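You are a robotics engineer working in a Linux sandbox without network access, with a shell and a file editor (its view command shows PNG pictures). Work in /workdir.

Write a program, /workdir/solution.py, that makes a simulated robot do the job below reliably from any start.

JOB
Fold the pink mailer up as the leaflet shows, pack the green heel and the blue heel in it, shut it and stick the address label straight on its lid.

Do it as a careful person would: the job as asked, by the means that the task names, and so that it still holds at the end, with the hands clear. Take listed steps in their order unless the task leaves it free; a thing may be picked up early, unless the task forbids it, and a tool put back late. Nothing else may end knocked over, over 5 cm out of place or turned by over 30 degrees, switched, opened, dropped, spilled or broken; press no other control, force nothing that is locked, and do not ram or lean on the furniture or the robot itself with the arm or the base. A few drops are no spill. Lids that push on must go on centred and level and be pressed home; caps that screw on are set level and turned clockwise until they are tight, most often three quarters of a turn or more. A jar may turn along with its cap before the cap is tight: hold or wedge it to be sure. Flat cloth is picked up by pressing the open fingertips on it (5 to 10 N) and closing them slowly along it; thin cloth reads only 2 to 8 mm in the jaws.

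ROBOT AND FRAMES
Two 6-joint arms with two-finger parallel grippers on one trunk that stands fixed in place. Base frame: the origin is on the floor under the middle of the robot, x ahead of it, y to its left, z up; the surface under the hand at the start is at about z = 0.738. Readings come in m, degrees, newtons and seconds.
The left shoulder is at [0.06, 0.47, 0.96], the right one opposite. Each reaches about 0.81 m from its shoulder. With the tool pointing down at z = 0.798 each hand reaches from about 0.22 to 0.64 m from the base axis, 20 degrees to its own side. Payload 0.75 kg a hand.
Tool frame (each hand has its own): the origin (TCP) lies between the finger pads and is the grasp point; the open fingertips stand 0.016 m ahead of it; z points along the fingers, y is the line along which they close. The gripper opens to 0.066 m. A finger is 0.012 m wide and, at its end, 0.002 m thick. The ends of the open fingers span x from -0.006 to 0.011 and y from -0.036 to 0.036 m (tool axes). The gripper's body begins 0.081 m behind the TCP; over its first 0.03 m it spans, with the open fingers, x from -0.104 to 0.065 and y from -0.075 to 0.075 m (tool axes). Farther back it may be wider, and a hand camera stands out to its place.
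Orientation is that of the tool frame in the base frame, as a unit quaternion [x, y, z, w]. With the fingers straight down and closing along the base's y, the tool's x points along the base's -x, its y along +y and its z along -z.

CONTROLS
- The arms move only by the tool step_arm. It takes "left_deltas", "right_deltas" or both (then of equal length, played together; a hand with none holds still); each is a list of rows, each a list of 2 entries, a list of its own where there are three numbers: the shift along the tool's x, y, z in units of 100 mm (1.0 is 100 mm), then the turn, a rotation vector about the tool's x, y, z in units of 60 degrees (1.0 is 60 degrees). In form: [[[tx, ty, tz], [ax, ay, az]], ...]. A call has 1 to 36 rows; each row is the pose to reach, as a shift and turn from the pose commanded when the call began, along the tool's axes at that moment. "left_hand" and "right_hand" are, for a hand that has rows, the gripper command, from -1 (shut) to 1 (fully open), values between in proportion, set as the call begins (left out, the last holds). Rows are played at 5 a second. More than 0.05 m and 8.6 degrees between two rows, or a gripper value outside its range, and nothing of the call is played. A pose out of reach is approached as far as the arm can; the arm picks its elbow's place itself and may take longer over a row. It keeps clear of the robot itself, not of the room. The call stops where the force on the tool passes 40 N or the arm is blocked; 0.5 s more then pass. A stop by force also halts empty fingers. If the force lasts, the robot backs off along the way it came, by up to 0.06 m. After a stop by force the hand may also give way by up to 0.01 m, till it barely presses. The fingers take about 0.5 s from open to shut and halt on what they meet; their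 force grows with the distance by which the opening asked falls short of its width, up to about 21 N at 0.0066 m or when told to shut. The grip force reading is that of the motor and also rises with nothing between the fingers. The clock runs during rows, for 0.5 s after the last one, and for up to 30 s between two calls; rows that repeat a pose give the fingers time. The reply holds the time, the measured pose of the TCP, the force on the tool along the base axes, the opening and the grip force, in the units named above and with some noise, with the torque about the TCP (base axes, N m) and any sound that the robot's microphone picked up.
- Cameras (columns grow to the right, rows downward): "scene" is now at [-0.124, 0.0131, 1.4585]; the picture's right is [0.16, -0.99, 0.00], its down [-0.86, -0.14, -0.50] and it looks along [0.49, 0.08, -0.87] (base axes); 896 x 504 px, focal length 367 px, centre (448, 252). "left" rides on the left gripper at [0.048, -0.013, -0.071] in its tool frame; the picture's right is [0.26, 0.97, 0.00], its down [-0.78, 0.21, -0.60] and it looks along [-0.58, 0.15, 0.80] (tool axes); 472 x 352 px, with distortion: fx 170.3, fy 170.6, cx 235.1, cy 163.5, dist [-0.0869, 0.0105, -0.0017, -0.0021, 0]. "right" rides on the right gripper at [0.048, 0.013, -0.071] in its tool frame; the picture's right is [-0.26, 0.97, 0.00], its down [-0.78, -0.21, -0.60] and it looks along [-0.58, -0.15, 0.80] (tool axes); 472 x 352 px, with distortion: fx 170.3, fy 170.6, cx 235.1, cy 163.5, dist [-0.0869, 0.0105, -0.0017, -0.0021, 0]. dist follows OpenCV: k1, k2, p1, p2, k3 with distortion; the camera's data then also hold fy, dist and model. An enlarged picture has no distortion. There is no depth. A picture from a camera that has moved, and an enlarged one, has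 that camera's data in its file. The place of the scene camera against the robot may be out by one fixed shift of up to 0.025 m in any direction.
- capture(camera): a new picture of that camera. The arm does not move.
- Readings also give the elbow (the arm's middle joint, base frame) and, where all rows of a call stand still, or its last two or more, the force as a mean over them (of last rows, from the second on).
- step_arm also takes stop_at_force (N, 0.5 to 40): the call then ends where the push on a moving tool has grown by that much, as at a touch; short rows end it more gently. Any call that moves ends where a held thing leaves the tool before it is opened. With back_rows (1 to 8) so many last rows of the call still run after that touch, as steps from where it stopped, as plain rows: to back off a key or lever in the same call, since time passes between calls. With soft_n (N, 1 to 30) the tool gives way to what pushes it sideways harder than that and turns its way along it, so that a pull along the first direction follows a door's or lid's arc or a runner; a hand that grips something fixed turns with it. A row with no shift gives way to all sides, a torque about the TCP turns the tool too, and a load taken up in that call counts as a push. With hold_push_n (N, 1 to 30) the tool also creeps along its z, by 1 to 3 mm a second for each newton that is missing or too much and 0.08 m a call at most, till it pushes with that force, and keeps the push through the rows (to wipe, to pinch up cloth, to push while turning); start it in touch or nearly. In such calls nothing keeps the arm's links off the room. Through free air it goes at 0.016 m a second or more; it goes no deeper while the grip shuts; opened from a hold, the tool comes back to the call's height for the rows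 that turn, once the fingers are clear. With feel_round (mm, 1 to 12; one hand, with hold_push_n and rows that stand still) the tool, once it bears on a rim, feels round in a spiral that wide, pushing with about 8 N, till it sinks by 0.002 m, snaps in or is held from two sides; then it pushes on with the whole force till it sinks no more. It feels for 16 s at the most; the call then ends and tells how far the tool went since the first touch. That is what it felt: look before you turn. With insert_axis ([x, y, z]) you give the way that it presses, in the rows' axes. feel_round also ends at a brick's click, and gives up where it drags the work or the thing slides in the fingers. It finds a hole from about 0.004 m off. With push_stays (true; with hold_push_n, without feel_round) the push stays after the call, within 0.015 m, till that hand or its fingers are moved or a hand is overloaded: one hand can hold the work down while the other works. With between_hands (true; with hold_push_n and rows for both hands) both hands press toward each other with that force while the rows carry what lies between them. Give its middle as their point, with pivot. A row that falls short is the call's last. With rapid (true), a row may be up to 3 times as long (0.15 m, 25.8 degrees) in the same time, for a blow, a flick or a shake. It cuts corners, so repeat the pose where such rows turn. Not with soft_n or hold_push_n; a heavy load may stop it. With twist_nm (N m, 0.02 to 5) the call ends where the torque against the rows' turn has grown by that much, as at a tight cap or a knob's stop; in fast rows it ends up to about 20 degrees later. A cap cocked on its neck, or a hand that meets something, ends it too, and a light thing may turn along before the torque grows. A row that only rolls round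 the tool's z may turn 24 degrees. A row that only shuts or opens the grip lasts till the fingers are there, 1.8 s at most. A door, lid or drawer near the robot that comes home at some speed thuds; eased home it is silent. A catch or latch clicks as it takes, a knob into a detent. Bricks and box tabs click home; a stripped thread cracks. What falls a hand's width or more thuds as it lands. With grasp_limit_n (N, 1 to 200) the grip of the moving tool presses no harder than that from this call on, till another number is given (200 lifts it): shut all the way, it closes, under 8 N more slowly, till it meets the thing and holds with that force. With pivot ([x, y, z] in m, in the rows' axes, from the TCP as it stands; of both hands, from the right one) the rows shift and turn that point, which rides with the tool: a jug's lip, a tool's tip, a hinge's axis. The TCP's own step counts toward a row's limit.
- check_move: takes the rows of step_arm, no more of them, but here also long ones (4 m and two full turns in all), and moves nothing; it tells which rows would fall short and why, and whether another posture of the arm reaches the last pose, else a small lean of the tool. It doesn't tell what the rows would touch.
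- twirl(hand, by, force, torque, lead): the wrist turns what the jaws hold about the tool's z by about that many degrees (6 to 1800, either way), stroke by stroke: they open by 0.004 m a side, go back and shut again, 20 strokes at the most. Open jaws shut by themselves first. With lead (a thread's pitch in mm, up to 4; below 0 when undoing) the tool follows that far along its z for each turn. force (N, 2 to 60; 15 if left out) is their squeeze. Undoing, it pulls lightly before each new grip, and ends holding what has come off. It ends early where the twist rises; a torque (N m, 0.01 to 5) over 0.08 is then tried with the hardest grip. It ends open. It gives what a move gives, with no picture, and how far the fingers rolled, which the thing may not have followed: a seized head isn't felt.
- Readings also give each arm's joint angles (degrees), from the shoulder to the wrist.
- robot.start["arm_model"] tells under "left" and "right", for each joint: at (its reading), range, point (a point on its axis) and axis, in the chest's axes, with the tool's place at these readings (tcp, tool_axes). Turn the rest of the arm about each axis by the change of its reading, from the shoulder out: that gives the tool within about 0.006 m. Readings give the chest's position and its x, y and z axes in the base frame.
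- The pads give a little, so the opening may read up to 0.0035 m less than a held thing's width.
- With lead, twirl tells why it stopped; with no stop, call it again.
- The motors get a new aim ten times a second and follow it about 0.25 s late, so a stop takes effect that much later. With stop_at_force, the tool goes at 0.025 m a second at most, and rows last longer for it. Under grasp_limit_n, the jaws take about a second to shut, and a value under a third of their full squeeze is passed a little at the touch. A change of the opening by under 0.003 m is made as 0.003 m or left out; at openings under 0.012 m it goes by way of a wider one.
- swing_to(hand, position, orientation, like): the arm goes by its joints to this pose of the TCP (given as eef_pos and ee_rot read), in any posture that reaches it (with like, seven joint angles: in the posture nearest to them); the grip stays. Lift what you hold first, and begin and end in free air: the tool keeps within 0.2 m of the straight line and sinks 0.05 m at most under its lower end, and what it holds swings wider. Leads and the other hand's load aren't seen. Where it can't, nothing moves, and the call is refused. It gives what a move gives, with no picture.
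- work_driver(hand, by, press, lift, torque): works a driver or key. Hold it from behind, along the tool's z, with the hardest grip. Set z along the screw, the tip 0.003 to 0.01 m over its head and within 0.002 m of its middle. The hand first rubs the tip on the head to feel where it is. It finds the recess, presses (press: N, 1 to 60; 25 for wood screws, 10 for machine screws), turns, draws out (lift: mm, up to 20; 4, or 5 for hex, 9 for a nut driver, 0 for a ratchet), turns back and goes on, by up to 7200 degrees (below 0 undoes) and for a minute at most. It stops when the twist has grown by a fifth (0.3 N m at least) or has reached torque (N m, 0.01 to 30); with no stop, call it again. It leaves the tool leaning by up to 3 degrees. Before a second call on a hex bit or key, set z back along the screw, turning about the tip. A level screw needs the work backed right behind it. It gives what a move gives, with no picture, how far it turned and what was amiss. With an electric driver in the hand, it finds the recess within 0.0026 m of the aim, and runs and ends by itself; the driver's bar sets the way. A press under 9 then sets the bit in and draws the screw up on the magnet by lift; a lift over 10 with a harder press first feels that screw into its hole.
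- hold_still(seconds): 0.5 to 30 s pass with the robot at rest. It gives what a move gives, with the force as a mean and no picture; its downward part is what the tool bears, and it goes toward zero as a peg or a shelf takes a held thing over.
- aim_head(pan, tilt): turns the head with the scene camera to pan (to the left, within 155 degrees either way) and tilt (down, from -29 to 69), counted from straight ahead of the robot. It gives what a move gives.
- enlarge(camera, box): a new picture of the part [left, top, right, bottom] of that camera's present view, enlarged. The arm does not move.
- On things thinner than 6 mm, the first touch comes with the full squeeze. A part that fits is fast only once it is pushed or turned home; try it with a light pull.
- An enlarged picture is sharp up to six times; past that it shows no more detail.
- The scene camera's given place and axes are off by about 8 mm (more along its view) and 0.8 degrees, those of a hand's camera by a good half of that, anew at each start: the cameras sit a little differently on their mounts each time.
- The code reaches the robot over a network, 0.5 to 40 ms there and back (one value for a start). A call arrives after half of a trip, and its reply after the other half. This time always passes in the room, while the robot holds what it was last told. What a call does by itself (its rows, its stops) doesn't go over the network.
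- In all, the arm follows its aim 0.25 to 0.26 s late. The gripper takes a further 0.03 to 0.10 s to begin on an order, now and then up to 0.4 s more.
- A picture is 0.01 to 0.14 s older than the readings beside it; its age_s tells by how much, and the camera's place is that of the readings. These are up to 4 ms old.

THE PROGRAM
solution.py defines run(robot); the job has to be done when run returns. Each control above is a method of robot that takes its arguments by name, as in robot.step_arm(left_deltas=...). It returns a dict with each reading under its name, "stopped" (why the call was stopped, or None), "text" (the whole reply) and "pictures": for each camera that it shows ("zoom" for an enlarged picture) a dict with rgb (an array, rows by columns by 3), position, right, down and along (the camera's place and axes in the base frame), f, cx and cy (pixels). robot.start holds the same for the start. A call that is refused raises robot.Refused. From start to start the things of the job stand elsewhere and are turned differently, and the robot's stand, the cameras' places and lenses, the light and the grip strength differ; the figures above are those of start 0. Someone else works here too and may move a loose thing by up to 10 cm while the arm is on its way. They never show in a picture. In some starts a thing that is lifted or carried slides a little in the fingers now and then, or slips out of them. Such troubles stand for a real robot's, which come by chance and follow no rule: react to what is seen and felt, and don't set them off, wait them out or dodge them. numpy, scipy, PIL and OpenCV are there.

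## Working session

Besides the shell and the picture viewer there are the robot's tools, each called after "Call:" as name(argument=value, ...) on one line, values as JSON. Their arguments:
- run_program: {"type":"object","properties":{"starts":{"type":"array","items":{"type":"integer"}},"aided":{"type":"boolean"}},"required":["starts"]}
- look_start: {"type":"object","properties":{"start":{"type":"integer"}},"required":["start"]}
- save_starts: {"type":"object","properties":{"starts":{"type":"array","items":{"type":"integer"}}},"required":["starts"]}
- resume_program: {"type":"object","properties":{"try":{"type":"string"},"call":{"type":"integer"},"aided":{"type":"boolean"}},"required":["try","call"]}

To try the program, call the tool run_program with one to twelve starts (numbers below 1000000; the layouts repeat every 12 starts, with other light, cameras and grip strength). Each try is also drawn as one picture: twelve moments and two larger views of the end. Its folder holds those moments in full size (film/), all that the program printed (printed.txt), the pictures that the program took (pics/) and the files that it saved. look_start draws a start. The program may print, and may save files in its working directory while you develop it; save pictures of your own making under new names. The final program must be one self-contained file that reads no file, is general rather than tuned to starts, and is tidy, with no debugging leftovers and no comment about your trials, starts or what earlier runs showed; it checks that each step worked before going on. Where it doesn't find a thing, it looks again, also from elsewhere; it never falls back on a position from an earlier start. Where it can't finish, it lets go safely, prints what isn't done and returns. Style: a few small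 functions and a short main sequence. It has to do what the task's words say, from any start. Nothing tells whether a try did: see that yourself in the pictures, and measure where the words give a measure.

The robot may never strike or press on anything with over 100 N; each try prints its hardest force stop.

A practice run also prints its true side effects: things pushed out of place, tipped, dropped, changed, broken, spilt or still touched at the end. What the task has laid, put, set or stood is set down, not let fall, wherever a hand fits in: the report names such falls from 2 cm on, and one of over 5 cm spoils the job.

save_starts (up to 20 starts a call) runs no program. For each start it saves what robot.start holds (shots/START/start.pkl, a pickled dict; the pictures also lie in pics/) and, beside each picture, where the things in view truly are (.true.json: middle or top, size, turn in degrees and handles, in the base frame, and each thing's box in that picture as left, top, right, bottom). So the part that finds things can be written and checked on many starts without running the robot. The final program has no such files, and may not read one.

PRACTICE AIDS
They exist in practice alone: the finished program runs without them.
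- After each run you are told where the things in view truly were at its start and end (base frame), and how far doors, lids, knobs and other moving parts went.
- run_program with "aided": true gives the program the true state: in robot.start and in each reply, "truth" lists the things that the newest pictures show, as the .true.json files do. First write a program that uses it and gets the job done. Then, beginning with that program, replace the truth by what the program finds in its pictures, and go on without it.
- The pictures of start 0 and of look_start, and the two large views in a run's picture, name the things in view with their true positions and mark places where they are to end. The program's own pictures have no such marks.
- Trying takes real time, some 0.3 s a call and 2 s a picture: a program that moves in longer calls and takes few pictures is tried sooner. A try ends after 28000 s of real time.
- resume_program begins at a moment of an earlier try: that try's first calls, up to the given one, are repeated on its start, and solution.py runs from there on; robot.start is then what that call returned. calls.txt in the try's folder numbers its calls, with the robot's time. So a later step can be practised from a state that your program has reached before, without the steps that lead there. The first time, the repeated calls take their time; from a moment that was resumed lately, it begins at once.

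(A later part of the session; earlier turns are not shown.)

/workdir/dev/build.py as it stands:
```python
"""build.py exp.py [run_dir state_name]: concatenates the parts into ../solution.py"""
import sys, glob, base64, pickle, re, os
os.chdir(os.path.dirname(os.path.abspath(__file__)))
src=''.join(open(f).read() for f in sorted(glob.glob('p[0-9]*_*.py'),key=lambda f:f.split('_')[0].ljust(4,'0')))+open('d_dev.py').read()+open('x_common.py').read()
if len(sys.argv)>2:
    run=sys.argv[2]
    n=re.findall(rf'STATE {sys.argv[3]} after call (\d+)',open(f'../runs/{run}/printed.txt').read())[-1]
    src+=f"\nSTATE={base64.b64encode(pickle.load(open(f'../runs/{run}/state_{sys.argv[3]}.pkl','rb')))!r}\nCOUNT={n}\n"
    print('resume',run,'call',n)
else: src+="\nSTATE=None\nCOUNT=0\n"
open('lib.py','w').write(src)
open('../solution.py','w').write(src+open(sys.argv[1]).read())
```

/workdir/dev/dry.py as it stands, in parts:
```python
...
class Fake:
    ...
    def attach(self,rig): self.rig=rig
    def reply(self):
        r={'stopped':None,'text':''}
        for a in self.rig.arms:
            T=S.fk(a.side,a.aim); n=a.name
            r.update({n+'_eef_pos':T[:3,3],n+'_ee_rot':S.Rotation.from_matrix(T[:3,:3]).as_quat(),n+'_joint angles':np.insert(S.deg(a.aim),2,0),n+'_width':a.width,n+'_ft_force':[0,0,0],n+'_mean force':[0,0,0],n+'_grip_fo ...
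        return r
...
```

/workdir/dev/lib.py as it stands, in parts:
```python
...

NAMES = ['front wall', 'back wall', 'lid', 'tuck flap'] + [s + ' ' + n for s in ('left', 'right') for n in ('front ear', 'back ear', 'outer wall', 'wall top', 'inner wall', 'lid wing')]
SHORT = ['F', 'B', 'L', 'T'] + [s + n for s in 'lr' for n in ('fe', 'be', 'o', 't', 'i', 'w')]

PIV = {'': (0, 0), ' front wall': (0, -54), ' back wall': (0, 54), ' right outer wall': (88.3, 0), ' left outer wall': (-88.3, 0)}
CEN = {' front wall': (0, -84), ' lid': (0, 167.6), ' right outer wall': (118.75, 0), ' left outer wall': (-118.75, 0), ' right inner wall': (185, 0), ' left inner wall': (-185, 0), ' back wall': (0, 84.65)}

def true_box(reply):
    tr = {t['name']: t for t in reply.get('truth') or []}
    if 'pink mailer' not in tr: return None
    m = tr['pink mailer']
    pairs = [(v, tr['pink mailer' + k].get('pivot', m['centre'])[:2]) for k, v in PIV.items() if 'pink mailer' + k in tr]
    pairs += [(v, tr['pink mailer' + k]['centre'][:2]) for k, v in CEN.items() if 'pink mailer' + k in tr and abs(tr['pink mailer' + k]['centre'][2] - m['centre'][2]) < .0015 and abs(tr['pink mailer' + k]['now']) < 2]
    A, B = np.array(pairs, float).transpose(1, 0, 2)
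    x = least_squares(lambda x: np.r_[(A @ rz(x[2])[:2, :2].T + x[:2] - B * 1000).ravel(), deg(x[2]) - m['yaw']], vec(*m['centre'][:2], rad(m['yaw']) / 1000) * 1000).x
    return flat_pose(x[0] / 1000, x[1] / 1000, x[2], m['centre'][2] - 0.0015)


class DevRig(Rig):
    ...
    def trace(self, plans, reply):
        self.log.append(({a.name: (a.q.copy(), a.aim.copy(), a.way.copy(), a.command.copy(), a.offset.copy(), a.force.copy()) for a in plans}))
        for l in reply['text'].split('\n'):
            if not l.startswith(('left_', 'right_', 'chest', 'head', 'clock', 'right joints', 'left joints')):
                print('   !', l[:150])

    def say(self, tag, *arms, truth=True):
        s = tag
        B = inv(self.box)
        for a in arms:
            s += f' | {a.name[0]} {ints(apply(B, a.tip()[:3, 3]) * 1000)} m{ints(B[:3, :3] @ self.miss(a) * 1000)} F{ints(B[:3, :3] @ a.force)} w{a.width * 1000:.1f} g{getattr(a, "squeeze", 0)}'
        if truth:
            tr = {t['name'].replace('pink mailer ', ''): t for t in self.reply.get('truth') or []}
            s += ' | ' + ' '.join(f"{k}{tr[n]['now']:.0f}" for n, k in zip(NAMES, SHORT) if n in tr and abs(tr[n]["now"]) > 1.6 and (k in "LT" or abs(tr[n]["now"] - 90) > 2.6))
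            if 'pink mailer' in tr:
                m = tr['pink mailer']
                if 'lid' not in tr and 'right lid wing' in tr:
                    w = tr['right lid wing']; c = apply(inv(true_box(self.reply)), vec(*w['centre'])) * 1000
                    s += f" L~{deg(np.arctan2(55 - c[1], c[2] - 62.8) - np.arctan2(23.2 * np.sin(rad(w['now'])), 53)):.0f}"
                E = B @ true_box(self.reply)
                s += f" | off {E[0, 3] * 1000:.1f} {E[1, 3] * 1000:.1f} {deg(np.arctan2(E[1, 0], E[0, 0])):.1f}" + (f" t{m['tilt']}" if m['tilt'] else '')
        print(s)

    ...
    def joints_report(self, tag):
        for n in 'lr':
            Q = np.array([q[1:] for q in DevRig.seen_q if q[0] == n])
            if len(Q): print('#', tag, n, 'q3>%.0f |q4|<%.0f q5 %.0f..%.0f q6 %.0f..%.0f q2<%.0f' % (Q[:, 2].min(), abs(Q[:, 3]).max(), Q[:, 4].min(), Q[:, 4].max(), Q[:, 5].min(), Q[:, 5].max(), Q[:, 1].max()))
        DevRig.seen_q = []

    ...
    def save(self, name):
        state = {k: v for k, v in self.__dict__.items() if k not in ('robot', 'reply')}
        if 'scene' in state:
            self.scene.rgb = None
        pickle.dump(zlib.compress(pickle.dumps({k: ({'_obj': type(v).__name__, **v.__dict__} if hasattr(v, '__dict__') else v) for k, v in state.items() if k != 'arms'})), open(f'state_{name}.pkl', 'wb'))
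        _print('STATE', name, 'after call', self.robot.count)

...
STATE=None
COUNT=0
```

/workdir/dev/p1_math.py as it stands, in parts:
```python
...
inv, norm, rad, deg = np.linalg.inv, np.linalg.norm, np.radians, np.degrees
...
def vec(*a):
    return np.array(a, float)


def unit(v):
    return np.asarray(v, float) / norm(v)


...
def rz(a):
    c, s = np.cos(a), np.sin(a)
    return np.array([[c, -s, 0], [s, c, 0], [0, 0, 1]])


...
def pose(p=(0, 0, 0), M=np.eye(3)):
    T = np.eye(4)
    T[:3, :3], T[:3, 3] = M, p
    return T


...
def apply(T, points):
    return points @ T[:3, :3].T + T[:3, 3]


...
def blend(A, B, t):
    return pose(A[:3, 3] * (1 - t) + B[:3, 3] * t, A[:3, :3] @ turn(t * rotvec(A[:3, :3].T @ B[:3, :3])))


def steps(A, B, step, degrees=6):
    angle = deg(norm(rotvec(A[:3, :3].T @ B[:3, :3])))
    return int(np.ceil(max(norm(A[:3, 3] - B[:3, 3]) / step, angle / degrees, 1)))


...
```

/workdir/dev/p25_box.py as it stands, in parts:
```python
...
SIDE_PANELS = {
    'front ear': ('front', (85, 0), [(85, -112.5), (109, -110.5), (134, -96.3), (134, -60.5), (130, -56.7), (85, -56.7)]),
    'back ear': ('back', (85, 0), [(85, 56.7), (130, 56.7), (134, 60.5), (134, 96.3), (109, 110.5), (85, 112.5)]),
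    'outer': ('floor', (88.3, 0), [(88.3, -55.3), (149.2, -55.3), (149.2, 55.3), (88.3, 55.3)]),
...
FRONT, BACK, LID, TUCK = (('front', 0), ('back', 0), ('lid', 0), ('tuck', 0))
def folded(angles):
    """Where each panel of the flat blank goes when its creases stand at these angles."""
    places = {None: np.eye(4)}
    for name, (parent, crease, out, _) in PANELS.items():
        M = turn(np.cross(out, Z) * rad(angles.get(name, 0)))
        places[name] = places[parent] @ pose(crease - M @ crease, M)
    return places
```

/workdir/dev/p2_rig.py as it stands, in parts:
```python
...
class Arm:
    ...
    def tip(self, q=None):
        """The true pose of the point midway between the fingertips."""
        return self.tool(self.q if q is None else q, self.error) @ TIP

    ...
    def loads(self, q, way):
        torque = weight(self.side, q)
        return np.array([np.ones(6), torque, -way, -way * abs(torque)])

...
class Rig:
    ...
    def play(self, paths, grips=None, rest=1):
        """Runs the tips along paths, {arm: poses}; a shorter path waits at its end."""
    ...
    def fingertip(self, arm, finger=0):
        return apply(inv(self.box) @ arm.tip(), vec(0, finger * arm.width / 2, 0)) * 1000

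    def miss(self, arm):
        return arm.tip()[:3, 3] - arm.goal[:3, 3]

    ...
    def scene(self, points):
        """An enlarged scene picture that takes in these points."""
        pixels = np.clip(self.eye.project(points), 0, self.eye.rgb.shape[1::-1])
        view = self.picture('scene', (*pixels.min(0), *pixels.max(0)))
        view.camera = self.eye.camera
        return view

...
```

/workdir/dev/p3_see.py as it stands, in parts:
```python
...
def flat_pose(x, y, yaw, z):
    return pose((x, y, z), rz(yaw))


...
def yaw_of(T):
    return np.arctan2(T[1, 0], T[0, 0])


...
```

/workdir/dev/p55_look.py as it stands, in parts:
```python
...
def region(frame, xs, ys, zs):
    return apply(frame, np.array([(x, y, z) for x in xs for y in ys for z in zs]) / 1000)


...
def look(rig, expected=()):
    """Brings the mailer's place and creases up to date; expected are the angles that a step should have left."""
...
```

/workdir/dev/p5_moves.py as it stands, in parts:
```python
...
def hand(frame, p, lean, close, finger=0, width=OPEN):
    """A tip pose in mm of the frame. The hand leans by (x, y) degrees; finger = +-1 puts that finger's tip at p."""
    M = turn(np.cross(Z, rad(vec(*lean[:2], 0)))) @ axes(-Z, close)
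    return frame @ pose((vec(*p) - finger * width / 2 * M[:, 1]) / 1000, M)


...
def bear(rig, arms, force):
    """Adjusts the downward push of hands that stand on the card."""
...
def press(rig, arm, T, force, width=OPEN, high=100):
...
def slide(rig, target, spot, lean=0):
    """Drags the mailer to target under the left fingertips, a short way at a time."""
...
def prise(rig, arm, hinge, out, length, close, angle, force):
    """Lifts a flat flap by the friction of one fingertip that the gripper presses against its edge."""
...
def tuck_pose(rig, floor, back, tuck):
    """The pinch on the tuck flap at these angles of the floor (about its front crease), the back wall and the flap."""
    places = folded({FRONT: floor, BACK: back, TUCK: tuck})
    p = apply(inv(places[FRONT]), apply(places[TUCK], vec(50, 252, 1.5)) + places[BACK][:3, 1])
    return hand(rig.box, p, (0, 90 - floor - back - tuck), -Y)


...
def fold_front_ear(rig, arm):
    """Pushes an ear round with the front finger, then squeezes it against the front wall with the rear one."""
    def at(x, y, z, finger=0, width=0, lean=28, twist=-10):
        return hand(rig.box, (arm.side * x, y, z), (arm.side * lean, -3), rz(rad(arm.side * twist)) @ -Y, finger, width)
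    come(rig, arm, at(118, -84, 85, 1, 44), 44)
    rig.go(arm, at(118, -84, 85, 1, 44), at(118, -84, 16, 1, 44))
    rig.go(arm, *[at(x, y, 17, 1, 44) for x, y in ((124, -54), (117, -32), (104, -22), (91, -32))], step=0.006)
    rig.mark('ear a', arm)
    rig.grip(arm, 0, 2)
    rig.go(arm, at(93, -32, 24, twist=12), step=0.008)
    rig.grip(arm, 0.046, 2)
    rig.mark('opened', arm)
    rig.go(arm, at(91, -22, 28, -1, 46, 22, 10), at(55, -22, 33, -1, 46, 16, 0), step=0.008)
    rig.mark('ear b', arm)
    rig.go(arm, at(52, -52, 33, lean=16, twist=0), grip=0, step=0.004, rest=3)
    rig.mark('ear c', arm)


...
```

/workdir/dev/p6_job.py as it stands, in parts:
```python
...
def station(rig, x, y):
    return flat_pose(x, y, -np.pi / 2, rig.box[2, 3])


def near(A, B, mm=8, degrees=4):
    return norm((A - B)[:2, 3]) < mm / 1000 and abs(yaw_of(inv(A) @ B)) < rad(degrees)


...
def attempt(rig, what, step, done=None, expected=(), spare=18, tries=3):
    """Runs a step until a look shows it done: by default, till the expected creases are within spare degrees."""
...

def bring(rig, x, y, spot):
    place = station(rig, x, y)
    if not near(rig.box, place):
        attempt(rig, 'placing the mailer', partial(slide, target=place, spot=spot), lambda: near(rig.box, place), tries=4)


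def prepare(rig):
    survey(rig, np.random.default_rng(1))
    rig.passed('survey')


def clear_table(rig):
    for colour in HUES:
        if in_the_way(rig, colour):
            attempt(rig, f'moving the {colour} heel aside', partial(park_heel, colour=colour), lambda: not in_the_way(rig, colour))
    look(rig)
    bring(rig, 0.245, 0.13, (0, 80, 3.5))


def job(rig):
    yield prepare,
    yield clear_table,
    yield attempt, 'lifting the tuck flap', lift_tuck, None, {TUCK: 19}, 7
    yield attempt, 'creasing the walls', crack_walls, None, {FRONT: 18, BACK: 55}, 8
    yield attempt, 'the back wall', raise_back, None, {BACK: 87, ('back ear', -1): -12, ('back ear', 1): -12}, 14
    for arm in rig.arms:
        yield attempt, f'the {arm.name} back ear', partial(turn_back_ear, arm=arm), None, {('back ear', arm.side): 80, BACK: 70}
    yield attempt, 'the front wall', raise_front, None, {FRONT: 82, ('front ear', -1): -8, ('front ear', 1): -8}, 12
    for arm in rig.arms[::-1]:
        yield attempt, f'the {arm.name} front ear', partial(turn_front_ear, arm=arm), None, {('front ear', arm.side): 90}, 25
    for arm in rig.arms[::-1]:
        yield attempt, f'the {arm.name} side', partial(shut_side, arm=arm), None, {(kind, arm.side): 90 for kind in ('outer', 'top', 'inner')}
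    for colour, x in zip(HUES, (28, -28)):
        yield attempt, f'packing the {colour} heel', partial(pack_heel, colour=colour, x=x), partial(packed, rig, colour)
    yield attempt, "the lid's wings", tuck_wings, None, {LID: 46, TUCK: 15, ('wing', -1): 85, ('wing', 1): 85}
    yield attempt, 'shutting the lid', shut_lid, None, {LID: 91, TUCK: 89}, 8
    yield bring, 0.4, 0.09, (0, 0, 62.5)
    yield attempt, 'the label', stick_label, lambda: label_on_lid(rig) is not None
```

```bash
cd /workdir/dev; cp d_dev.py x_common.py dry.py old/
cat > d_dev.py <<'EOF'


# ---------------------------------------------------------------- DEV
import pickle, base64, zlib, time
np.set_printoptions(precision=1, suppress=True, linewidth=200)
_print = print


def print(*a):
    with open('log.txt', 'a') as f:
        _print(*a, file=f)


def ints(v): return '(' + ','.join(str(int(round(x))) for x in v) + ')'


NAMES = ['front wall', 'back wall', 'lid', 'tuck flap'] + [s + ' ' + n for s in ('left', 'right') for n in ('front ear', 'back ear', 'outer wall', 'wall top', 'inner wall', 'lid wing')]
SHORT = ['F', 'B', 'L', 'T'] + [s + n for s in 'lr' for n in ('fe', 'be', 'o', 't', 'i', 'w')]
KEYS = [('front', 0), ('back', 0), ('lid', 0), ('tuck', 0)] + [(k, s) for s in (-1, 1) for k in ('front ear', 'back ear', 'outer', 'top', 'inner', 'wing')]
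PIV = {'': (0, 0), ' front wall': (0, -54), ' back wall': (0, 54), ' right outer wall': (88.3, 0), ' left outer wall': (-88.3, 0)}
CEN = {' front wall': (0, -84), ' lid': (0, 167.6), ' right outer wall': (118.75, 0), ' left outer wall': (-118.75, 0), ' right inner wall': (185, 0), ' left inner wall': (-185, 0), ' back wall': (0, 84.65)}


def things(reply): return {t['name']: t for t in reply.get('truth') or []}


def true_box(reply):
    tr = things(reply)
    if 'pink mailer' not in tr:
        if 'pink mailer lid' in tr and tr['pink mailer lid']['now'] > 85 and 'pink mailer front wall' in tr:
            w = tr['pink mailer front wall']
            return flat_pose(*w['pivot'][:2], rad(tr['pink mailer lid'].get('yaw', -90)), w['pivot'][2]) @ pose((0, .054, 0)) if 0 else None
        return None
    m = tr['pink mailer']
    pairs = [(v, tr['pink mailer' + k].get('pivot', m['centre'])[:2]) for k, v in PIV.items() if 'pink mailer' + k in tr]
    pairs += [(v, tr['pink mailer' + k]['centre'][:2]) for k, v in CEN.items() if 'pink mailer' + k in tr and abs(tr['pink mailer' + k]['centre'][2] - m['centre'][2]) < .0015 and abs(tr['pink mailer' + k]['now']) < 2]
    A, B = np.array(pairs, float).transpose(1, 0, 2)
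    x = least_squares(lambda x: np.r_[(A @ rz(x[2])[:2, :2].T + x[:2] - B * 1000).ravel(), deg(x[2]) - m['yaw']], vec(*m['centre'][:2], rad(m['yaw']) / 1000) * 1000).x
    return flat_pose(x[0] / 1000, x[1] / 1000, x[2], m['centre'][2] - 0.0015)


def true_angles(reply):
    tr = {k.replace('pink mailer ', ''): t for k, t in things(reply).items()}
    ang = {k: tr[n]['now'] for n, k in zip(NAMES, KEYS) if n in tr}
    if 'lid' not in tr and 'right lid wing' in tr and 'pink mailer' in tr and abs(ang.get(BACK, 90) - 90) < 6:
        w = tr['right lid wing']; c = apply(inv(true_box(reply)), vec(*w['centre'])) * 1000
        ang[LID] = deg(np.arctan2(55 - c[1], c[2] - 62.8) - np.arctan2(23.2 * np.sin(rad(w['now'])), 53))
    return ang


def off3(E): return f"{E[0, 3] * 1000:.1f} {E[1, 3] * 1000:.1f} {deg(yaw_of(E)):.1f}"


class DevRig(Rig):
    log = []
    stage, gauge, quiet, seen_q, n = 0, None, (), [], 0
    trust = 'eyes'          # or 'truth'

    @property
    def fake(self): return type(self.robot._r).__name__ == 'Fake'

    def trace(self, plans, reply):
        self.log.append(({a.name: (a.q.copy(), a.aim.copy(), a.way.copy(), a.command.copy(), a.offset.copy(), a.force.copy()) for a in plans}))
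        for l in reply['text'].split('\n'):
            if l and not l.startswith(('left_', 'right_', 'chest', 'head', 'clock', 'right joints', 'left joints')):
                print('   !', l[:150])
        b = self.true()
        if b is not None:
            last = getattr(DevRig, 'last', b)
            if not near(b, last, 4, 2): print(f'   ~ box moved {off3(inv(last) @ b)} call {self.robot.count}', *[a.name[0] + ints(self.fingertip(a)) for a in plans])
            DevRig.last = b

    def true(self):
        b = true_box(self.reply)
        if b is None or self.gauge is None: return None
        b = self.gauge @ b
        b[2, 3] = self.table
        return b

    def say(self, tag, *arms):
        s = tag
        B = np.eye(4) if self.box is None else inv(self.box)
        for a in arms:
            s += f' | {a.name[0]} {ints(apply(B, a.tip()[:3, 3]) * 1000)} m{ints(B[:3, :3] @ self.miss(a) * 1000)} F{ints(B[:3, :3] @ a.force)} w{a.width * 1000:.1f} g{getattr(a, "squeeze", 0)}'
        ang = true_angles(self.reply)
        s += ' | ' + ' '.join(f"{n}{ang[k]:.0f}" for n, k in zip(SHORT, KEYS) if k in ang and abs(ang[k]) > 1.6 and (n in "LT" or abs(ang[k] - 90) > 2.6))
        if self.true() is not None:
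            tilt = things(self.reply)['pink mailer']['tilt']
            s += f" | off {off3(B @ self.true())}" + (f" t{tilt}" if tilt else '')
        print(s)

    def run(self, routes, grips=None, rest=1):
        for a, r in routes.items(): DevRig.seen_q += [(a.name[0], *deg(q)) for q in r]
        if self.fake: self.robot._r.check(routes, grips)
        super().run(routes, grips, rest)

    def joints_report(self, tag):
        for n in 'lr':
            Q = np.array([q[1:] for q in DevRig.seen_q if q[0] == n])
            if len(Q): print('#', tag, n, 'q3>%.0f |q4|<%.0f q5 %.0f..%.0f q6 %.0f..%.0f q2<%.0f' % (Q[:, 2].min(), abs(Q[:, 3]).max(), Q[:, 4].min(), Q[:, 4].max(), Q[:, 5].min(), Q[:, 5].max(), Q[:, 1].max()))
        DevRig.seen_q = []

    def mark(self, tag, *arms):
        if not tag.startswith(self.quiet): self.say('  ' + tag, *arms)

    def keep(self, tag, view, **more):
        DevRig.n += 1
        cv2.imwrite(f's{DevRig.n:03d}_{tag.replace(" ", "_")}.png', view.rgb[..., ::-1].astype(np.uint8))
        pickle.dump(dict(camera=view.camera, f=view.f, centre=view.centre, truth=self.reply.get('truth'), gauge=self.gauge, true=self.true(), stage=self.stage, **more),
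                    open(f's{DevRig.n:03d}_{tag.replace(" ", "_")}.pkl', 'wb'))

    def scene(self, points):
        view = super().scene(points)
        if not self.fake: self.keep(f'st{self.stage}', view, box=self.box, angles=dict(self.angles))
        return view

    def from_hand(self, arm):
        view = super().from_hand(arm)
        if not self.fake and self.stage: self.keep(f'st{self.stage}_{arm.name}', view, box=self.box, angles=dict(self.angles))
        return view

    def track(self, view, box, angles, doubtful):
        if self.fake: return box, angles, 1
        t = time.process_time()
        b, a, cover = track(view, box, angles, doubtful)
        tb, ta = self.true(), true_angles(self.reply)
        print(f' look s{DevRig.n} {time.process_time() - t:.0f}s cover {cover:.2f} moved {off3(inv(box) @ b)}', '' if tb is None else 'err ' + off3(inv(tb) @ b),
              ' '.join(f"{n}{a.get(k, 0):.0f}" + (f"/{ta[k]:.0f}" if k in ta and abs(ta[k] - a.get(k, 0)) > 4 else '') for n, k in zip(SHORT, KEYS)
                       if k in doubtful or (k in ta and abs(ta[k] - a.get(k, 0)) > 6)))
        if self.trust == 'truth':
            return (b if tb is None else tb), {k: ta.get(k, angles[k]) for k in angles}, 1
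        return b, a, cover

    def passed(self, what):
        if what == 'survey' and true_box(self.reply) is not None:
            self.gauge = self.box @ inv(true_box(self.reply))
            print('gauge', off3(inv(true_box(self.reply)) @ self.box), f'z {self.gauge[2, 3] * 1000:.1f}')
        if what == 'survey': self.table = self.box[2, 3]
        if self.fake: self.joints_report(what)
        print(f'== {self.stage} {what} ok, call {self.robot.count}, t {self.reply.get("clock", 0):.0f}')

    def shot(self, tag, *arms):
        if not self.fake: self.scene(region(self.box, (-225, 225), (-125, 280), (0,)))
        self.say(f'  {tag} s{DevRig.n}', *arms)

    def save(self, name):
        state = {k: v for k, v in self.__dict__.items() if k not in ('robot', 'reply', 'arms')}
        self.eye.rgb = None
        pickle.dump(zlib.compress(pickle.dumps({k: ({'_obj': type(v).__name__, **v.__dict__} if hasattr(v, '__dict__') else v) for k, v in state.items()})), open(f'state_{name}.pkl', 'wb'))
        open('states.txt', 'a').write(f'STATE {name} after call {self.robot.count}\n')

    def load(self):
        for k, v in pickle.loads(zlib.decompress(base64.b64decode(STATE))).items():
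            if isinstance(v, dict) and '_obj' in v:
                o = globals()[v['_obj']].__new__(globals()[v['_obj']])
                o.__dict__.update({a: b for a, b in v.items() if a != '_obj'})
                v = o
            setattr(self, k, v)
        self.arms = (self.left, self.right)
        if self.fake: self.robot._r.attach(self)


class Counted:
    def __init__(self, robot, count=0):
        self._r, self.count, self.start, self.Refused = robot, count, robot.start, robot.Refused

    def __getattr__(self, k):
        f = getattr(self._r, k)

        def call(**kw):
            self.count += 1
            return f(**kw)
        return call


def guarded(body):
    def run(robot):
        rig = DevRig(Counted(robot, COUNT))
        if STATE: rig.load()
        try:
            body(rig, *rig.arms)
        except (Failed, robot.Refused) as e:
            print('FAILED', e)
            if rig.fake: raise
            if rig.box is not None: rig.shot('failed', *rig.arms)
        pickle.dump(rig.log, open('log.pkl', 'wb'))
    return run


def stages(rig, last=99):
    for i, (f, *args) in enumerate(job(rig)):
        if rig.stage == i <= last:
            f(rig, *args)
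            rig.stage += 1
            rig.save(rig.stage)
EOF
cat > x_common.py <<'EOF'

def Bv(rig, *v): return rig.box[:3, :3] @ vec(*v)
def onpanel(rig, A, finger, name):
    b = rig.true()
    if b is None: b = rig.box
    return apply(inv(folded({**rig.angles, **true_angles(rig.reply)})[name]), apply(inv(b) @ A.tip(), vec(0, finger * A.width / 2, 0)) * 1000)
EOF
sed -i "s#/printed.txt#/states.txt#" build.py
python3 - <<'EOF'
import re
s=open('p2_rig.py').read()
s=s.replace("self.eye.rgb.shape[1::-1]","self.sizes['scene']")
open('p2_rig.py','w').write(s)
EOF
cat > e1.py <<'EOF'

@guarded
def run(rig, L, R):
    rig.trust = 'truth'
    stages(rig, 3)
EOF
python3 build.py e1.py; python3 -c "import lib"; ls ../runs | tail -2; cat ../runs/076_start3/calls.txt | tail -3
```

```text
075_start3
076_start3
479 848.4 s step_arm
480 850.3 s step_arm
481 850.3 s enlarge
```

Call:
run_program(starts=[0], aided=true)

```text
start 0: the program ran to its end; ended at 256 s after 174 calls; force stops 0; side effects: none; picture: runs/078_start0/film.png
truly, at the start (base frame, m): pink mailer middle [0.304, 0.075, 0.739], turned -66.0 degrees; green heel middle [0.401, 0.393, 0.747], turned 170.0 degrees; pink mailer inside top [0.308, 0.076, 0.741], turned -66.0 degrees; blue heel middle [0.52, 0.429, 0.747], turned -83.0 degrees; address label middle [0.539, -0.195, 0.813], turned -77.0 degrees; pink mailer right front ear middle [0.272, -0.058, 0.739], turned to -0.0 degrees (shut 90.0, open 0.0); pink mailer left lid wing middle [0.418, 0.233, 0.739], turned to 0.0 degrees (shut 90.0, open 0.0); pink mailer left back ear middle [0.336, 0.208, 0.739], turned to 0.0 degrees (shut 90.0, open 0.0); pink mailer right outer wall middle [0.352, -0.034, 0.739], turned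 to -0.0 degrees (shut 90.0, open 0.0); pink mailer front wall middle [0.227, 0.041, 0.739], turned to 0.0 degrees (shut 90.0, open 0.0); pink mailer right wall top middle [0.366, -0.065, 0.739], turned to 0.0 degrees (shut 90.0, open 0.0); pink mailer right inner wall middle [0.38, -0.096, 0.739], turned to 0.0 degrees (shut 90.0, open 0.0); pink mailer left inner wall middle [0.229, 0.245, 0.739], turned to 0.0 degrees (shut 90.0, open 0.0); pink mailer left wall top middle [0.243, 0.214, 0.739], turned to 0.0 degrees (shut 90.0, open 0.0); pink mailer left outer wall middle [0.256, 0.184, 0.739], turned to -0.0 degrees (shut 90.0, open 0.0); pink mailer right back ear middle [0.424, 0.009, 0.739], turned to 0.0 degrees (shut 90.0, open 0.0)
truly, at the end (base frame, m): pink mailer middle [0.246, 0.108, 0.739], turned -73.0 degrees; green heel middle [0.365, 0.5, 0.747], turned 179.0 degrees; pink mailer inside top [0.25, 0.109, 0.741], turned -73.0 degrees; blue heel middle [0.52, 0.429, 0.747], turned -83.0 degrees; address label middle [0.539, -0.195, 0.813], turned -77.0 degrees; pink mailer left back ear middle [0.293, 0.236, 0.739], turned to 0.0 degrees (shut 90.0, open 0.0); pink mailer left lid wing middle [0.376, 0.253, 0.739], turned to 0.0 degrees (shut 90.0, open 0.0); pink mailer left inner wall middle [0.19, 0.285, 0.739], turned to -0.0 degrees (shut 90.0, open 0.0); pink mailer left wall top middle [0.2, 0.254, 0.739], turned to -0.0 degrees (shut 90.0, open 0.0); pink mailer left outer wall middle [0.21, 0.221, 0.739], turned to 0.0 degrees (shut 90.0, open 0.0); pink mailer back wall middle [0.327, 0.133, 0.739], turned to -0.0 degrees (shut 90.0, open 0.0); pink mailer lid middle [0.406, 0.158, 0.739], turned to 0.0 degrees (shut 90.0, open 0.0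); long divider middle [0.38, -0.431, 0.755], turned 1.0 degrees; medium bare heel middle [0.265, -0.357, 0.747], turned 71.0 degrees; pink mailer left front ear middle [0.134, 0.187, 0.739], turned to 0.0 degrees (shut 90.0, open 0.0); long divider middle [0.381, -0.461, 0.755], turned 1.0 degrees
truly, parts that move: pink mailer right front ear turns from 90 (shut) to 0 (open) degrees: -0 at the start, -0 to -0 on the way, -0 at the end; pink mailer left lid wing turns from 90 (shut) to 0 (open) degrees: 0 at the start, 0 to 0 on the way, 0 at the end; pink mailer left back ear turns from 90 (shut) to 0 (open) degrees: 0 at the start, 0 to 0 on the way, 0 at the end; pink mailer right outer wall turns from 90 (shut) to 0 (open) degrees: -0 at the start, -0 to -0 on the way, 0 at the end; pink mailer front wall turns from 90 (shut) to 0 (open) degrees: 0 at the start, 0 to 0 on the way, -0 at the end; pink mailer right wall top turns from 90 (shut) to 0 (open) degrees: 0 at the start, 0 to 0 on the way, -0 at the end; pink mailer right inner wall turns from 90 (shut) to 0 (open) degrees: 0 at the start, 0 to 0 on the way, 0 at the end; pink mailer left inner wall turns from 90 (shut) to 0 (open) degrees: 0 at the start, 0 to 0 on the way, -0 at the end
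```

```bash
cd /workdir; cat > dev/show.sh <<'EOF'
#!/bin/bash
# show.sh [n-th newest run or dir] [grep -v pattern]: log of a run
cd /workdir; if [ -d "runs/$1" ] && [ -n "$1" ]; then d=runs/$1; else d=runs/$(ls runs | sort | tail -${1:-1} | head -1); fi; echo $d
grep -v "${2:-^zzz}" $d/log.txt 2>/dev/null | cut -c1-200 ; grep -A22 Traceback $d/printed.txt | tail -5
EOF
dev/show.sh
```

```text
runs/078_start0
  blank 0.99 | 
  sight 0.97 (0, 0) | 
  sight 0.99 (0, 0) | 
  sight 0.91 (0, 0) | 
  sight 0.95 (0, 0) | 
  sight 0.98 (0, 0) | 
  sight 1.00 (0, 0) | 
  sight 0.99 (0, 0) | 
  sight 0.95 (0, 0) | 
  sight 0.97 (0, 0) | 
  sight 0.97 (0, 0) | 
  sight 0.96 (0, 0) | 
  sight 0.99 (0, 0) | 
  sight 1.00 (0, 0) | 
  sight 0.97 (0, 0) | 
  sight 0.99 (0, 0) | 
  sight 0.94 (0, 0) | 
  sight 0.96 (0, 0) | 
  sight 0.98 (0, 0) | 
  blank 0.99 | 
  scatter 0.34 z 0.7376 moved 0.0000 | 
gauge -0.2 -1.7 0.0 z 0.1
== 0 survey ok, call 48, t 0
  heel seen [] |  | off 0.5 -0.0 -0.1
  heel seen [array([-2.,  0.])] |  | off 0.5 0.2 -0.1
  pinch | l (-193,245,7) m(-1,-1,0) F(-1,-1,6) w44.9 g20.9 |  | off 0.5 0.2 -0.1
  placed | l (-366,225,7) m(-1,0,0) F(-1,1,3) w44.9 g21.2 |  | off -0.0 -0.0 0.0
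 look s23 0s cover 0.83 moved 0.0 0.5 0.0 err -0.4 0.4 -0.0 
== 1 moving the green heel aside ok, call 98, t 0
 look s34 0s cover 0.83 moved -0.5 0.5 0.0 err -0.7 0.5 0.2 
   ~ box moved -14.2 -13.3 -1.0 call 116 l(-17,68,3)
  leg | l (-17,68,3) m(-4,-1,-1) F(8,5,3) w65.9 g0.0 |  | off -13.3 -13.2 -0.8
   ~ box moved -15.9 -12.4 -1.7 call 121 l(-33,57,3)
  leg | l (-33,57,3) m(-5,0,-1) F(9,6,14) w65.9 g0.0 |  | off -30.6 -26.8 -2.6
   ~ box moved -16.9 -17.0 -2.2 call 122 l(-47,43,3)
  leg | l (-47,43,3) m(-5,1,-1) F(8,6,14) w65.9 g0.0 |  | off -48.3 -43.0 -4.9
 look s35 0s cover 0.62 moved 28.3 -1.0 18.8 err 0.2 0.8 0.2 
  leg | l (-1,87,2) m(-1,2,-1) F(-1,-4,9) w65.9 g0.0 |  | off 0.6 1.0 0.1
  leg | l (-3,92,3) m(-2,5,-1) F(9,1,11) w65.9 g0.1 |  | off -1.5 1.6 -0.1
 look s36 0s cover 0.62 moved 25.1 -2.6 18.5 err 0.0 0.4 0.1 
   ~ box moved 2.6 3.9 -0.5 call 151 l(1,88,3)
  leg | l (1,88,3) m(0,3,-1) F(-8,-5,10) w65.5 g0.1 |  | off 3.0 4.0 -0.4
  leg | l (2,91,2) m(-1,4,-1) F(-2,-3,8) w65.9 g0.0 |  | off 2.7 4.5 -0.7
 look s37 0s cover 0.64 moved 25.8 1.9 17.8 err 0.0 0.7 0.2 
  leg | l (-4,85,2) m(-4,3,-1) F(1,-3,8) w65.9 g0.0 |  | off 0.0 0.4 0.0
  leg | l (-6,89,3) m(-5,6,-1) F(7,3,3) w65.9 g0.0 |  | off -3.2 -0.3 -0.1
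 look s38 0s cover 0.63 moved 22.6 -0.5 17.5 err 0.0 0.4 0.0 
FAILED placing the mailer
  failed s39 | l (-193,124,152) m(1,-1,2) F(5,4,-1) w65.9 g0.1 | r (503,-100,262) m(2,-1,0) F(-1,5,2) w65.9 g0.1 |  | off -0.0 0.0 -0.0
```

```bash
cd /workdir/dev; grep -n -A22 "^def slide" old/p5_moves.py; grep -n "slide(" old/e*.py | head; python3 - <<'EOF'
import json,glob
for s in range(12):
    t={x['name']:x for x in (lambda d: d if isinstance(d,list) else d.get('things',d))(json.load(open(glob.glob(f'../shots/{s}/pics/*scene*.true.json')[0])))}
    print(s,*[(n[:5],[round(v*1000) for v in t[n]['centre'][:2]],t[n]['yaw']) for n in ('pink mailer','green heel','blue heel','address label') if n in t])
print(list(t))
EOF
```

```text
70:def slide(rig, target, pressing, force, carrying=()):
71-    """Drags the mailer to target under the pressing hands, a short way at a time."""
72-    start, tips = rig.box, {arm: arm.goal for arm in (*pressing, *carrying)}
73-    legs = steps(start, target, 0.03, 12)
74-    for leg in range(legs):
75-        boxes = [blend(start, target, (leg + (i + 1) / 4) / legs) for i in range(4)]
76-        paths = {arm: [pose(apply(B @ inv(start), T[:3, 3]), T[:3, :3]) for B in boxes] for arm, T in tips.items()}
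77-        for arm in pressing:
78-            arm.push[:2] = 0.4 * force * unit(paths[arm][-1][:2, 3] - arm.goal[:2, 3] + 1e-9)
79-        rig.play(paths, rest=0)
80-        rig.mark('leg', *pressing)
81-        bear(rig, pressing, force)
82-    for arm in pressing:
83-        arm.push[:2] = 0
84-    rig.box = target
85-
86-
87-def prise(rig, arm, hinge, out, length, close, angle, force):
88-    """Lifts a flat flap by the friction of one fingertip that the gripper presses against its edge."""
89-    finger, holder, way = np.sign(close @ out), rig.other(arm), rig.box[:3, :3] @ out
90-
91-    def at(a, gap, z=0):
92-        return hand(rig.box, hinge + (length * cd(a) + gap) * out + (length * sd(a) + z) * Z, 6 * out, close, finger)
old/e27.py:15:    slide(rig, flat_pose(.40, .09, rad(-90), rig.box[2, 3]), [R], 12)
0 ('pink ', [304, 75], -66.0) ('green', [401, 393], 170.0) ('blue ', [520, 429], -83.0) ('addre', [539, -195], -77.0)
1 ('pink ', [280, 78], -79.0) ('green', [448, 291], 17.0) ('blue ', [368, 299], -74.0) ('addre', [425, -220], -77.0)
2 ('pink ', [230, 229], -90.0) ('green', [470, 399], 98.0) ('blue ', [392, 496], 48.0) ('addre', [418, -128], -87.0)
3 ('pink ', [337, 37], -104.0) ('green', [360, 385], -7.0) ('blue ', [531, 244], 15.0) ('addre', [428, -192], -121.0)
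4 ('pink ', [317, 140], -85.0) ('green', [278, 424], -126.0) ('blue ', [441, 366], -170.0) ('addre', [427, -138], -90.0)
5 ('pink ', [318, 194], -78.0) ('green', [323, 469], -149.0) ('blue ', [469, 424], -29.0) ('addre', [445, -222], -82.0)
6 ('pink ', [338, 98], -59.0) ('green', [276, 383], 11.0) ('blue ', [436, 388], 112.0) ('addre', [458, -162], -107.0)
7 ('pink ', [235, 121], -78.0) ('green', [437, 334], 168.0) ('blue ', [333, 338], -107.0) ('addre', [353, -206], -87.0)
8 ('pink ', [306, 218], -85.0) ('green', [341, 497], -90.0) ('blue ', [249, 503], -23.0) ('addre', [410, -137], -108.0)
9 ('pink ', [273, 95], -54.0) ('green', [329, 494], 84.0) ('blue ', [386, 374], 122.0) ('addre', [488, -182], -100.0)
10 ('pink ', [302, 197], -91.0) ('green', [371, 496], 30.0) ('blue ', [416, 330], 69.0) ('addre', [493, -153], -60.0)
11 ('pink ', [337, 186], -118.0) ('green', [360, 471], 0.0) ('blue ', [436, 503], 100.0) ('addre', [438, -143], -79.0)
['pink mailer', 'green heel', 'pink mailer inside', 'blue heel', 'address label', 'pink mailer right wall top', 'pink mailer right outer wall', 'pink mailer right inner wall', 'pink mailer right back ear', 'pink mailer right front ear', 'pink mailer back wall', 'pink mailer right lid wing', 'pink mailer front wall', 'pink mailer lid', 'pink mailer left front ear', 'pink mailer left inner wall']
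```

View /workdir/runs/078_start0/s039_st1.png

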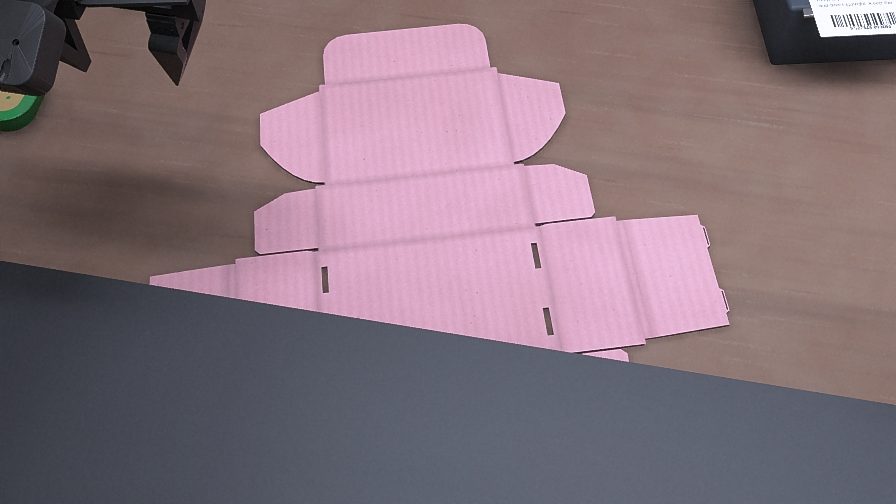

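```bash
cd /workdir/dev; python3 - <<'EOF'
s=open('p5_moves.py').read()
a=s.index('def slide('); b=s.index('def prise(')
s=s[:a]+'''def dragging(arm, box, spot):
    upright = pose(apply(box, vec(*spot) / 1000), rz(-np.pi / 2))
    return hand(upright, (0, 0, 0), *(((22, 0), Y) if arm.side > 0 else ((0, 0), X)))


def drag(rig, target, spots, force=14):
    """Drags the mailer to target under fingertips that press on spots, a short way at a time."""
    start = rig.box
    for arm, spot in spots.items():
        if not arm.push.any():
            press(rig, arm, dragging(arm, start, spot), force, 0, 70)
    legs = steps(start, target, 0.03, 12)
    for leg in range(legs):
        paths = {arm: [dragging(arm, blend(start, target, (leg + i / 4) / legs), spot) for i in (1, 2, 3, 4)] for arm, spot in spots.items()}
        for arm in spots:
            arm.push[:2] = 0.45 * force * unit(paths[arm][-1][:2, 3] - arm.goal[:2, 3] + 1e-9)
        rig.play(paths, rest=0)
        rig.mark('leg', *spots)
        bear(rig, spots, force)
    rig.box = target


def shift_mailer(rig, target, spot):
    way = (target - rig.box) @ np.r_[vec(*spot) / 1000, 1]
    drag(rig, pose(way[:3]) @ rig.box, {rig.left: spot})


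def place_blank(rig, target):
    shift_mailer(rig, target, (-60, 100, 3.5))
    if not near(rig.box, target, 4, 2):
        drag(rig, target, {rig.left: (-60, 100, 3.5), rig.right: (112, 80, 5)})


'''+s[b:]
open('p5_moves.py','w').write(s)
s=open('p6_job.py').read()
a=s.index('def bring('); b=s.index('def prepare(')
s=s[:a]+'''def bring(rig, x, y, step, mm, degrees):
    place = station(rig, x, y)
    if not near(rig.box, place, mm, degrees):
        attempt(rig, 'placing the mailer', partial(step, target=place), lambda: near(rig.box, place, mm, degrees), tries=4)


'''+s[b:]
s=s.replace('''    look(rig)
    bring(rig, 0.245, 0.13, (0, 80, 3.5))
''','''    look(rig)
''').replace('''    yield clear_table,
''','''    yield clear_table,
    yield bring, 0.245, 0.13, place_blank, 8, 4
''').replace("yield bring, 0.4, 0.09, (0, 0, 62.5)","yield bring, 0.4, 0.09, partial(shift_mailer, spot=(0, 0, 62.5)), 15, 25")
open('p6_job.py','w').write(s)
EOF
cat > e1.py <<'EOF'

@guarded
def run(rig, L, R):
    rig.trust = 'truth'; rig.quiet=('sight','blank')
    stages(rig, 20)
EOF
sed -i 's/self.reply.get("clock", 0)/getattr(DevRig, "clock", 0)/; s/^    def trace(self, plans, reply):/&\n        DevRig.clock = reply.get("clock", 0)/' d_dev.py
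python3 build.py e1.py; python3 - <<'EOF'
import json,glob
for s in (2,3,7):
  for f in glob.glob(f'../shots/{s}/pics/*.true.json'):
    d=json.load(open(f)); d=d if isinstance(d,list) else d.get('things',d)
    for x in d:
        if 'mailer' not in x['name'] and 'heel' not in x['name'] and 'scene' in f: print(s,x['name'],x['centre'],x.get('size'),x.get('yaw'))
EOF
```

```text
2 address label [0.418, -0.128, 0.819] [0.085, 0.07, 0.0] -87.0
2 label feeder [0.466, -0.126, 0.781] [0.12, 0.118, 0.075] -87.0
3 address label [0.428, -0.192, 0.819] [0.085, 0.07, 0.0] -121.0
3 label feeder [0.469, -0.217, 0.781] [0.12, 0.118, 0.075] -121.0
7 address label [0.353, -0.206, 0.809] [0.085, 0.07, 0.0] -87.0
7 label feeder [0.401, -0.203, 0.771] [0.12, 0.118, 0.075] -87.0
```

Call:
run_program(starts=[0], aided=true)

```text
start 0: the program ran to its end; ended at 312 s after 219 calls; force stops 0; side effects: none; picture: runs/079_start0/film.png
truly, at the start (base frame, m): pink mailer middle [0.304, 0.075, 0.739], turned -66.0 degrees; green heel middle [0.401, 0.393, 0.747], turned 170.0 degrees; pink mailer inside top [0.308, 0.076, 0.741], turned -66.0 degrees; blue heel middle [0.52, 0.429, 0.747], turned -83.0 degrees; address label middle [0.539, -0.195, 0.813], turned -77.0 degrees; pink mailer right front ear middle [0.272, -0.058, 0.739], turned to -0.0 degrees (shut 90.0, open 0.0); pink mailer left lid wing middle [0.418, 0.233, 0.739], turned to 0.0 degrees (shut 90.0, open 0.0); pink mailer left back ear middle [0.336, 0.208, 0.739], turned to 0.0 degrees (shut 90.0, open 0.0); pink mailer right outer wall middle [0.352, -0.034, 0.739], turned to -0.0 degrees (shut 90.0, open 0.0); pink mailer front wall middle [0.227, 0.041, 0.739], turned to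 0.0 degrees (shut 90.0, open 0.0); pink mailer right wall top middle [0.366, -0.065, 0.739], turned to 0.0 degrees (shut 90.0, open 0.0); pink mailer right inner wall middle [0.38, -0.096, 0.739], turned to 0.0 degrees (shut 90.0, open 0.0); pink mailer left inner wall middle [0.229, 0.245, 0.739], turned to 0.0 degrees (shut 90.0, open 0.0); pink mailer left wall top middle [0.243, 0.214, 0.739], turned to 0.0 degrees (shut 90.0, open 0.0); pink mailer left outer wall middle [0.256, 0.184, 0.739], turned to -0.0 degrees (shut 90.0, open 0.0); pink mailer right back ear middle [0.424, 0.009, 0.739], turned to 0.0 degrees (shut 90.0, open 0.0)
truly, at the end (base frame, m): pink mailer middle [0.25, 0.123, 0.739], turned -87.0 degrees; green heel middle [0.364, 0.5, 0.747], turned -179.0 degrees; pink mailer inside top [0.254, 0.123, 0.741], turned -87.0 degrees; blue heel middle [0.52, 0.429, 0.747], turned -83.0 degrees; address label middle [0.539, -0.195, 0.813], turned -77.0 degrees; pink mailer right inner wall middle [0.261, -0.063, 0.739], turned to 0.1 degrees (shut 90.0, open 0.0); pink mailer right wall top middle [0.259, -0.03, 0.739], turned to 0.2 degrees (shut 90.0, open 0.0); pink mailer left inner wall middle [0.239, 0.309, 0.74], turned to 0.8 degrees (shut 90.0, open 0.0); pink mailer left wall top middle [0.241, 0.276, 0.739], turned to 0.8 degrees (shut 90.0, open 0.0); pink mailer right outer wall middle [0.257, 0.004, 0.739], turned to 0.0 degrees (shut 90.0, open 0.0); pink mailer right back ear middle [0.34, 0.019, 0.739], turned to -0.0 degrees (shut 90.0, open 0.0); pink mailer left back ear middle [0.327, 0.236, 0.739], turned to 0.2 degrees (shut 90.0, open 0.0); pink mailer left outer wall middle [0.243, 0.242, 0.739], turned to 0.0 degrees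 (shut 90.0, open 0.0); pink mailer left lid wing middle [0.412, 0.232, 0.74], turned to 0.6 degrees (shut 90.0, open 0.0); pink mailer right front ear middle [0.174, 0.01, 0.74], turned to 1.1 degrees (shut 90.0, open 0.0); pink mailer right lid wing middle [0.424, 0.034, 0.739], turned to -0.0 degrees (shut 90.0, open 0.0)
truly, parts that move: pink mailer right front ear turns from 90 (shut) to 0 (open) degrees: -0 at the start, -0 to 1.2 on the way, 1.1 at the end; pink mailer left lid wing turns from 90 (shut) to 0 (open) degrees: 0 at the start, 0 to 0.6 on the way, 0.6 at the end; pink mailer left back ear turns from 90 (shut) to 0 (open) degrees: 0 at the start, 0 to 0.2 on the way, 0.2 at the end; pink mailer right outer wall turns from 90 (shut) to 0 (open) degrees: -0 at the start, -0 to 0.3 on the way, 0 at the end; pink mailer front wall turns from 90 (shut) to 0 (open) degrees: 0 at the start, 0 to 0 on the way, 0 at the end; pink mailer right wall top turns from 90 (shut) to 0 (open) degrees: 0 at the start, 0 to 0.2 on the way, 0.2 at the end; pink mailer right inner wall turns from 90 (shut) to 0 (open) degrees: 0 at the start, 0 to 0.1 on the way, 0.1 at the end; pink mailer left inner wall turns from 90 (shut) to 0 (open) degrees: 0 at the start, 0 to 0.8 on the way, 0.8 at the end
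```

```bash
cd /workdir; dev/show.sh
```

```text
runs/079_start0
  scatter 0.35 z 0.7373 moved 0.0000 | 
gauge -0.3 -1.8 0.0 z -0.2
== 0 survey ok, call 48, t 90
  heel seen [array([-2.,  0.])] |  | off 0.5 -0.0 -0.1
  pinch | l (-253,215,7) m(1,0,0) F(-1,0,3) w44.9 g21.2 |  | off 0.5 -0.0 -0.1
  placed | l (-366,224,7) m(-1,-1,0) F(-1,0,6) w44.9 g21.0 |  | off -0.0 -0.0 -0.0
 look s17 0s cover 0.83 moved -0.0 0.5 0.0 err -0.4 0.4 -0.0 
== 1 moving the green heel aside ok, call 87, t 138
 look s28 0s cover 0.83 moved -0.5 0.5 -0.0 err -0.7 0.5 0.2 
   ~ box moved -9.6 -4.7 1.3 call 104 l(-78,92,3)
  leg | l (-78,92,3) m(-4,-1,-1) F(7,3,0) w0.0 g16.5 |  | off -9.1 -4.6 1.6
   ~ box moved -12.1 -5.1 0.4 call 109 l(-93,84,3)
  leg | l (-93,84,3) m(-4,-1,-1) F(9,4,10) w0.0 g16.6 |  | off -23.0 -11.1 2.1
   ~ box moved -10.0 -1.2 -4.7 call 120 l(-67,103,3) r(104,45,6)
  leg | l (-67,103,3) m(-7,1,-1) F(0,-5,9) w0.0 g16.4 | r (104,45,6) m(0,-3,1) F(-2,11,4) w0.0 g15.9 |  | off -4.6 1.7 -2.4
   ~ box moved -7.2 -12.0 -5.5 call 125 l(-64,96,2) r(99,13,5)
  leg | l (-64,96,2) m(-4,-4,-1) F(-2,4,13) w0.0 g17.0 | r (99,13,5) m(9,0,0) F(2,11,12) w0.0 g16.8 |  | off -12.6 -9.9 -8.0
 look s29 0s cover 0.69 moved 23.2 15.3 15.2 err -0.6 0.6 0.0 L0/-118
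   ~ box moved -0.1 4.7 -0.2 call 138 l(-59,105,2)
  leg | l (-59,105,2) m(-1,1,-1) F(-5,-7,10) w0.0 g16.5 |  | off -0.2 4.6 -0.3
   ~ box moved -4.1 -1.3 -1.9 call 150 l(-61,102,2) r(109,56,6)
  leg | l (-61,102,2) m(-1,1,-1) F(1,-6,15) w0.0 g17.0 | r (109,56,6) m(2,-2,1) F(-2,10,4) w0.0 g16.3 |  | off -5.7 -0.7 -2.1
   ~ box moved -5.1 -8.2 -4.3 call 155 l(-59,97,3) r(108,35,3)
  leg | l (-59,97,3) m(1,-3,-1) F(-1,4,13) w0.0 g16.5 | r (108,35,3) m(7,-1,-2) F(-1,10,12) w0.0 g16.7 |  | off -11.2 -8.7 -6.5
   ~ box moved 8.4 -0.8 -1.3 call 157 r(199,59,149)
 look s30 0s cover 0.68 moved 22.5 7.8 7.0 err -0.6 0.6 -0.2 L0/-119
   ~ box moved -11.6 3.8 0.6 call 165 l(-74,105,3)
  leg | l (-74,105,3) m(-3,2,-1) F(8,2,3) w0.0 g16.5 |  | off -11.1 4.4 0.4
   ~ box moved -4.7 -2.7 -2.4 call 179 l(-66,102,3) r(112,55,6)
  leg | l (-66,102,3) m(-6,2,-1) F(0,-3,9) w0.0 g17.0 | r (112,55,6) m(4,-4,1) F(-4,9,5) w0.0 g16.8 |  | off -7.3 -0.5 -1.8
 look s31 0s cover 0.68 moved 4.2 6.5 5.5 err -0.1 0.2 0.1 L0/-118
   ~ box moved 6.9 -2.3 -0.3 call 197 l(-52,97,3)
  leg | l (-52,97,3) m(4,-2,-1) F(-5,-2,3) w0.0 g16.9 |  | off 6.9 -2.2 -0.2
   ~ box moved -4.4 -1.1 -1.7 call 211 l(-58,99,2) r(110,62,6)
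  leg | l (-58,99,2) m(2,-1,-1) F(1,-6,15) w0.0 g16.8 | r (110,62,6) m(1,-1,1) F(-5,8,5) w0.0 g17.1 |  | off -1.7 -2.6 -2.0
 look s32 0s cover 0.67 moved 6.5 3.4 3.2 err -0.9 0.3 -0.1 L0/-118
FAILED placing the mailer
  failed s33 | l (-205,68,150) m(-1,-1,0) F(3,4,-1) w0.0 g16.9 | r (194,45,149) m(-1,-1,-1) F(-6,5,-1) w0.0 g16.6 | L-118 | off -0.0 0.0 -0.0
```

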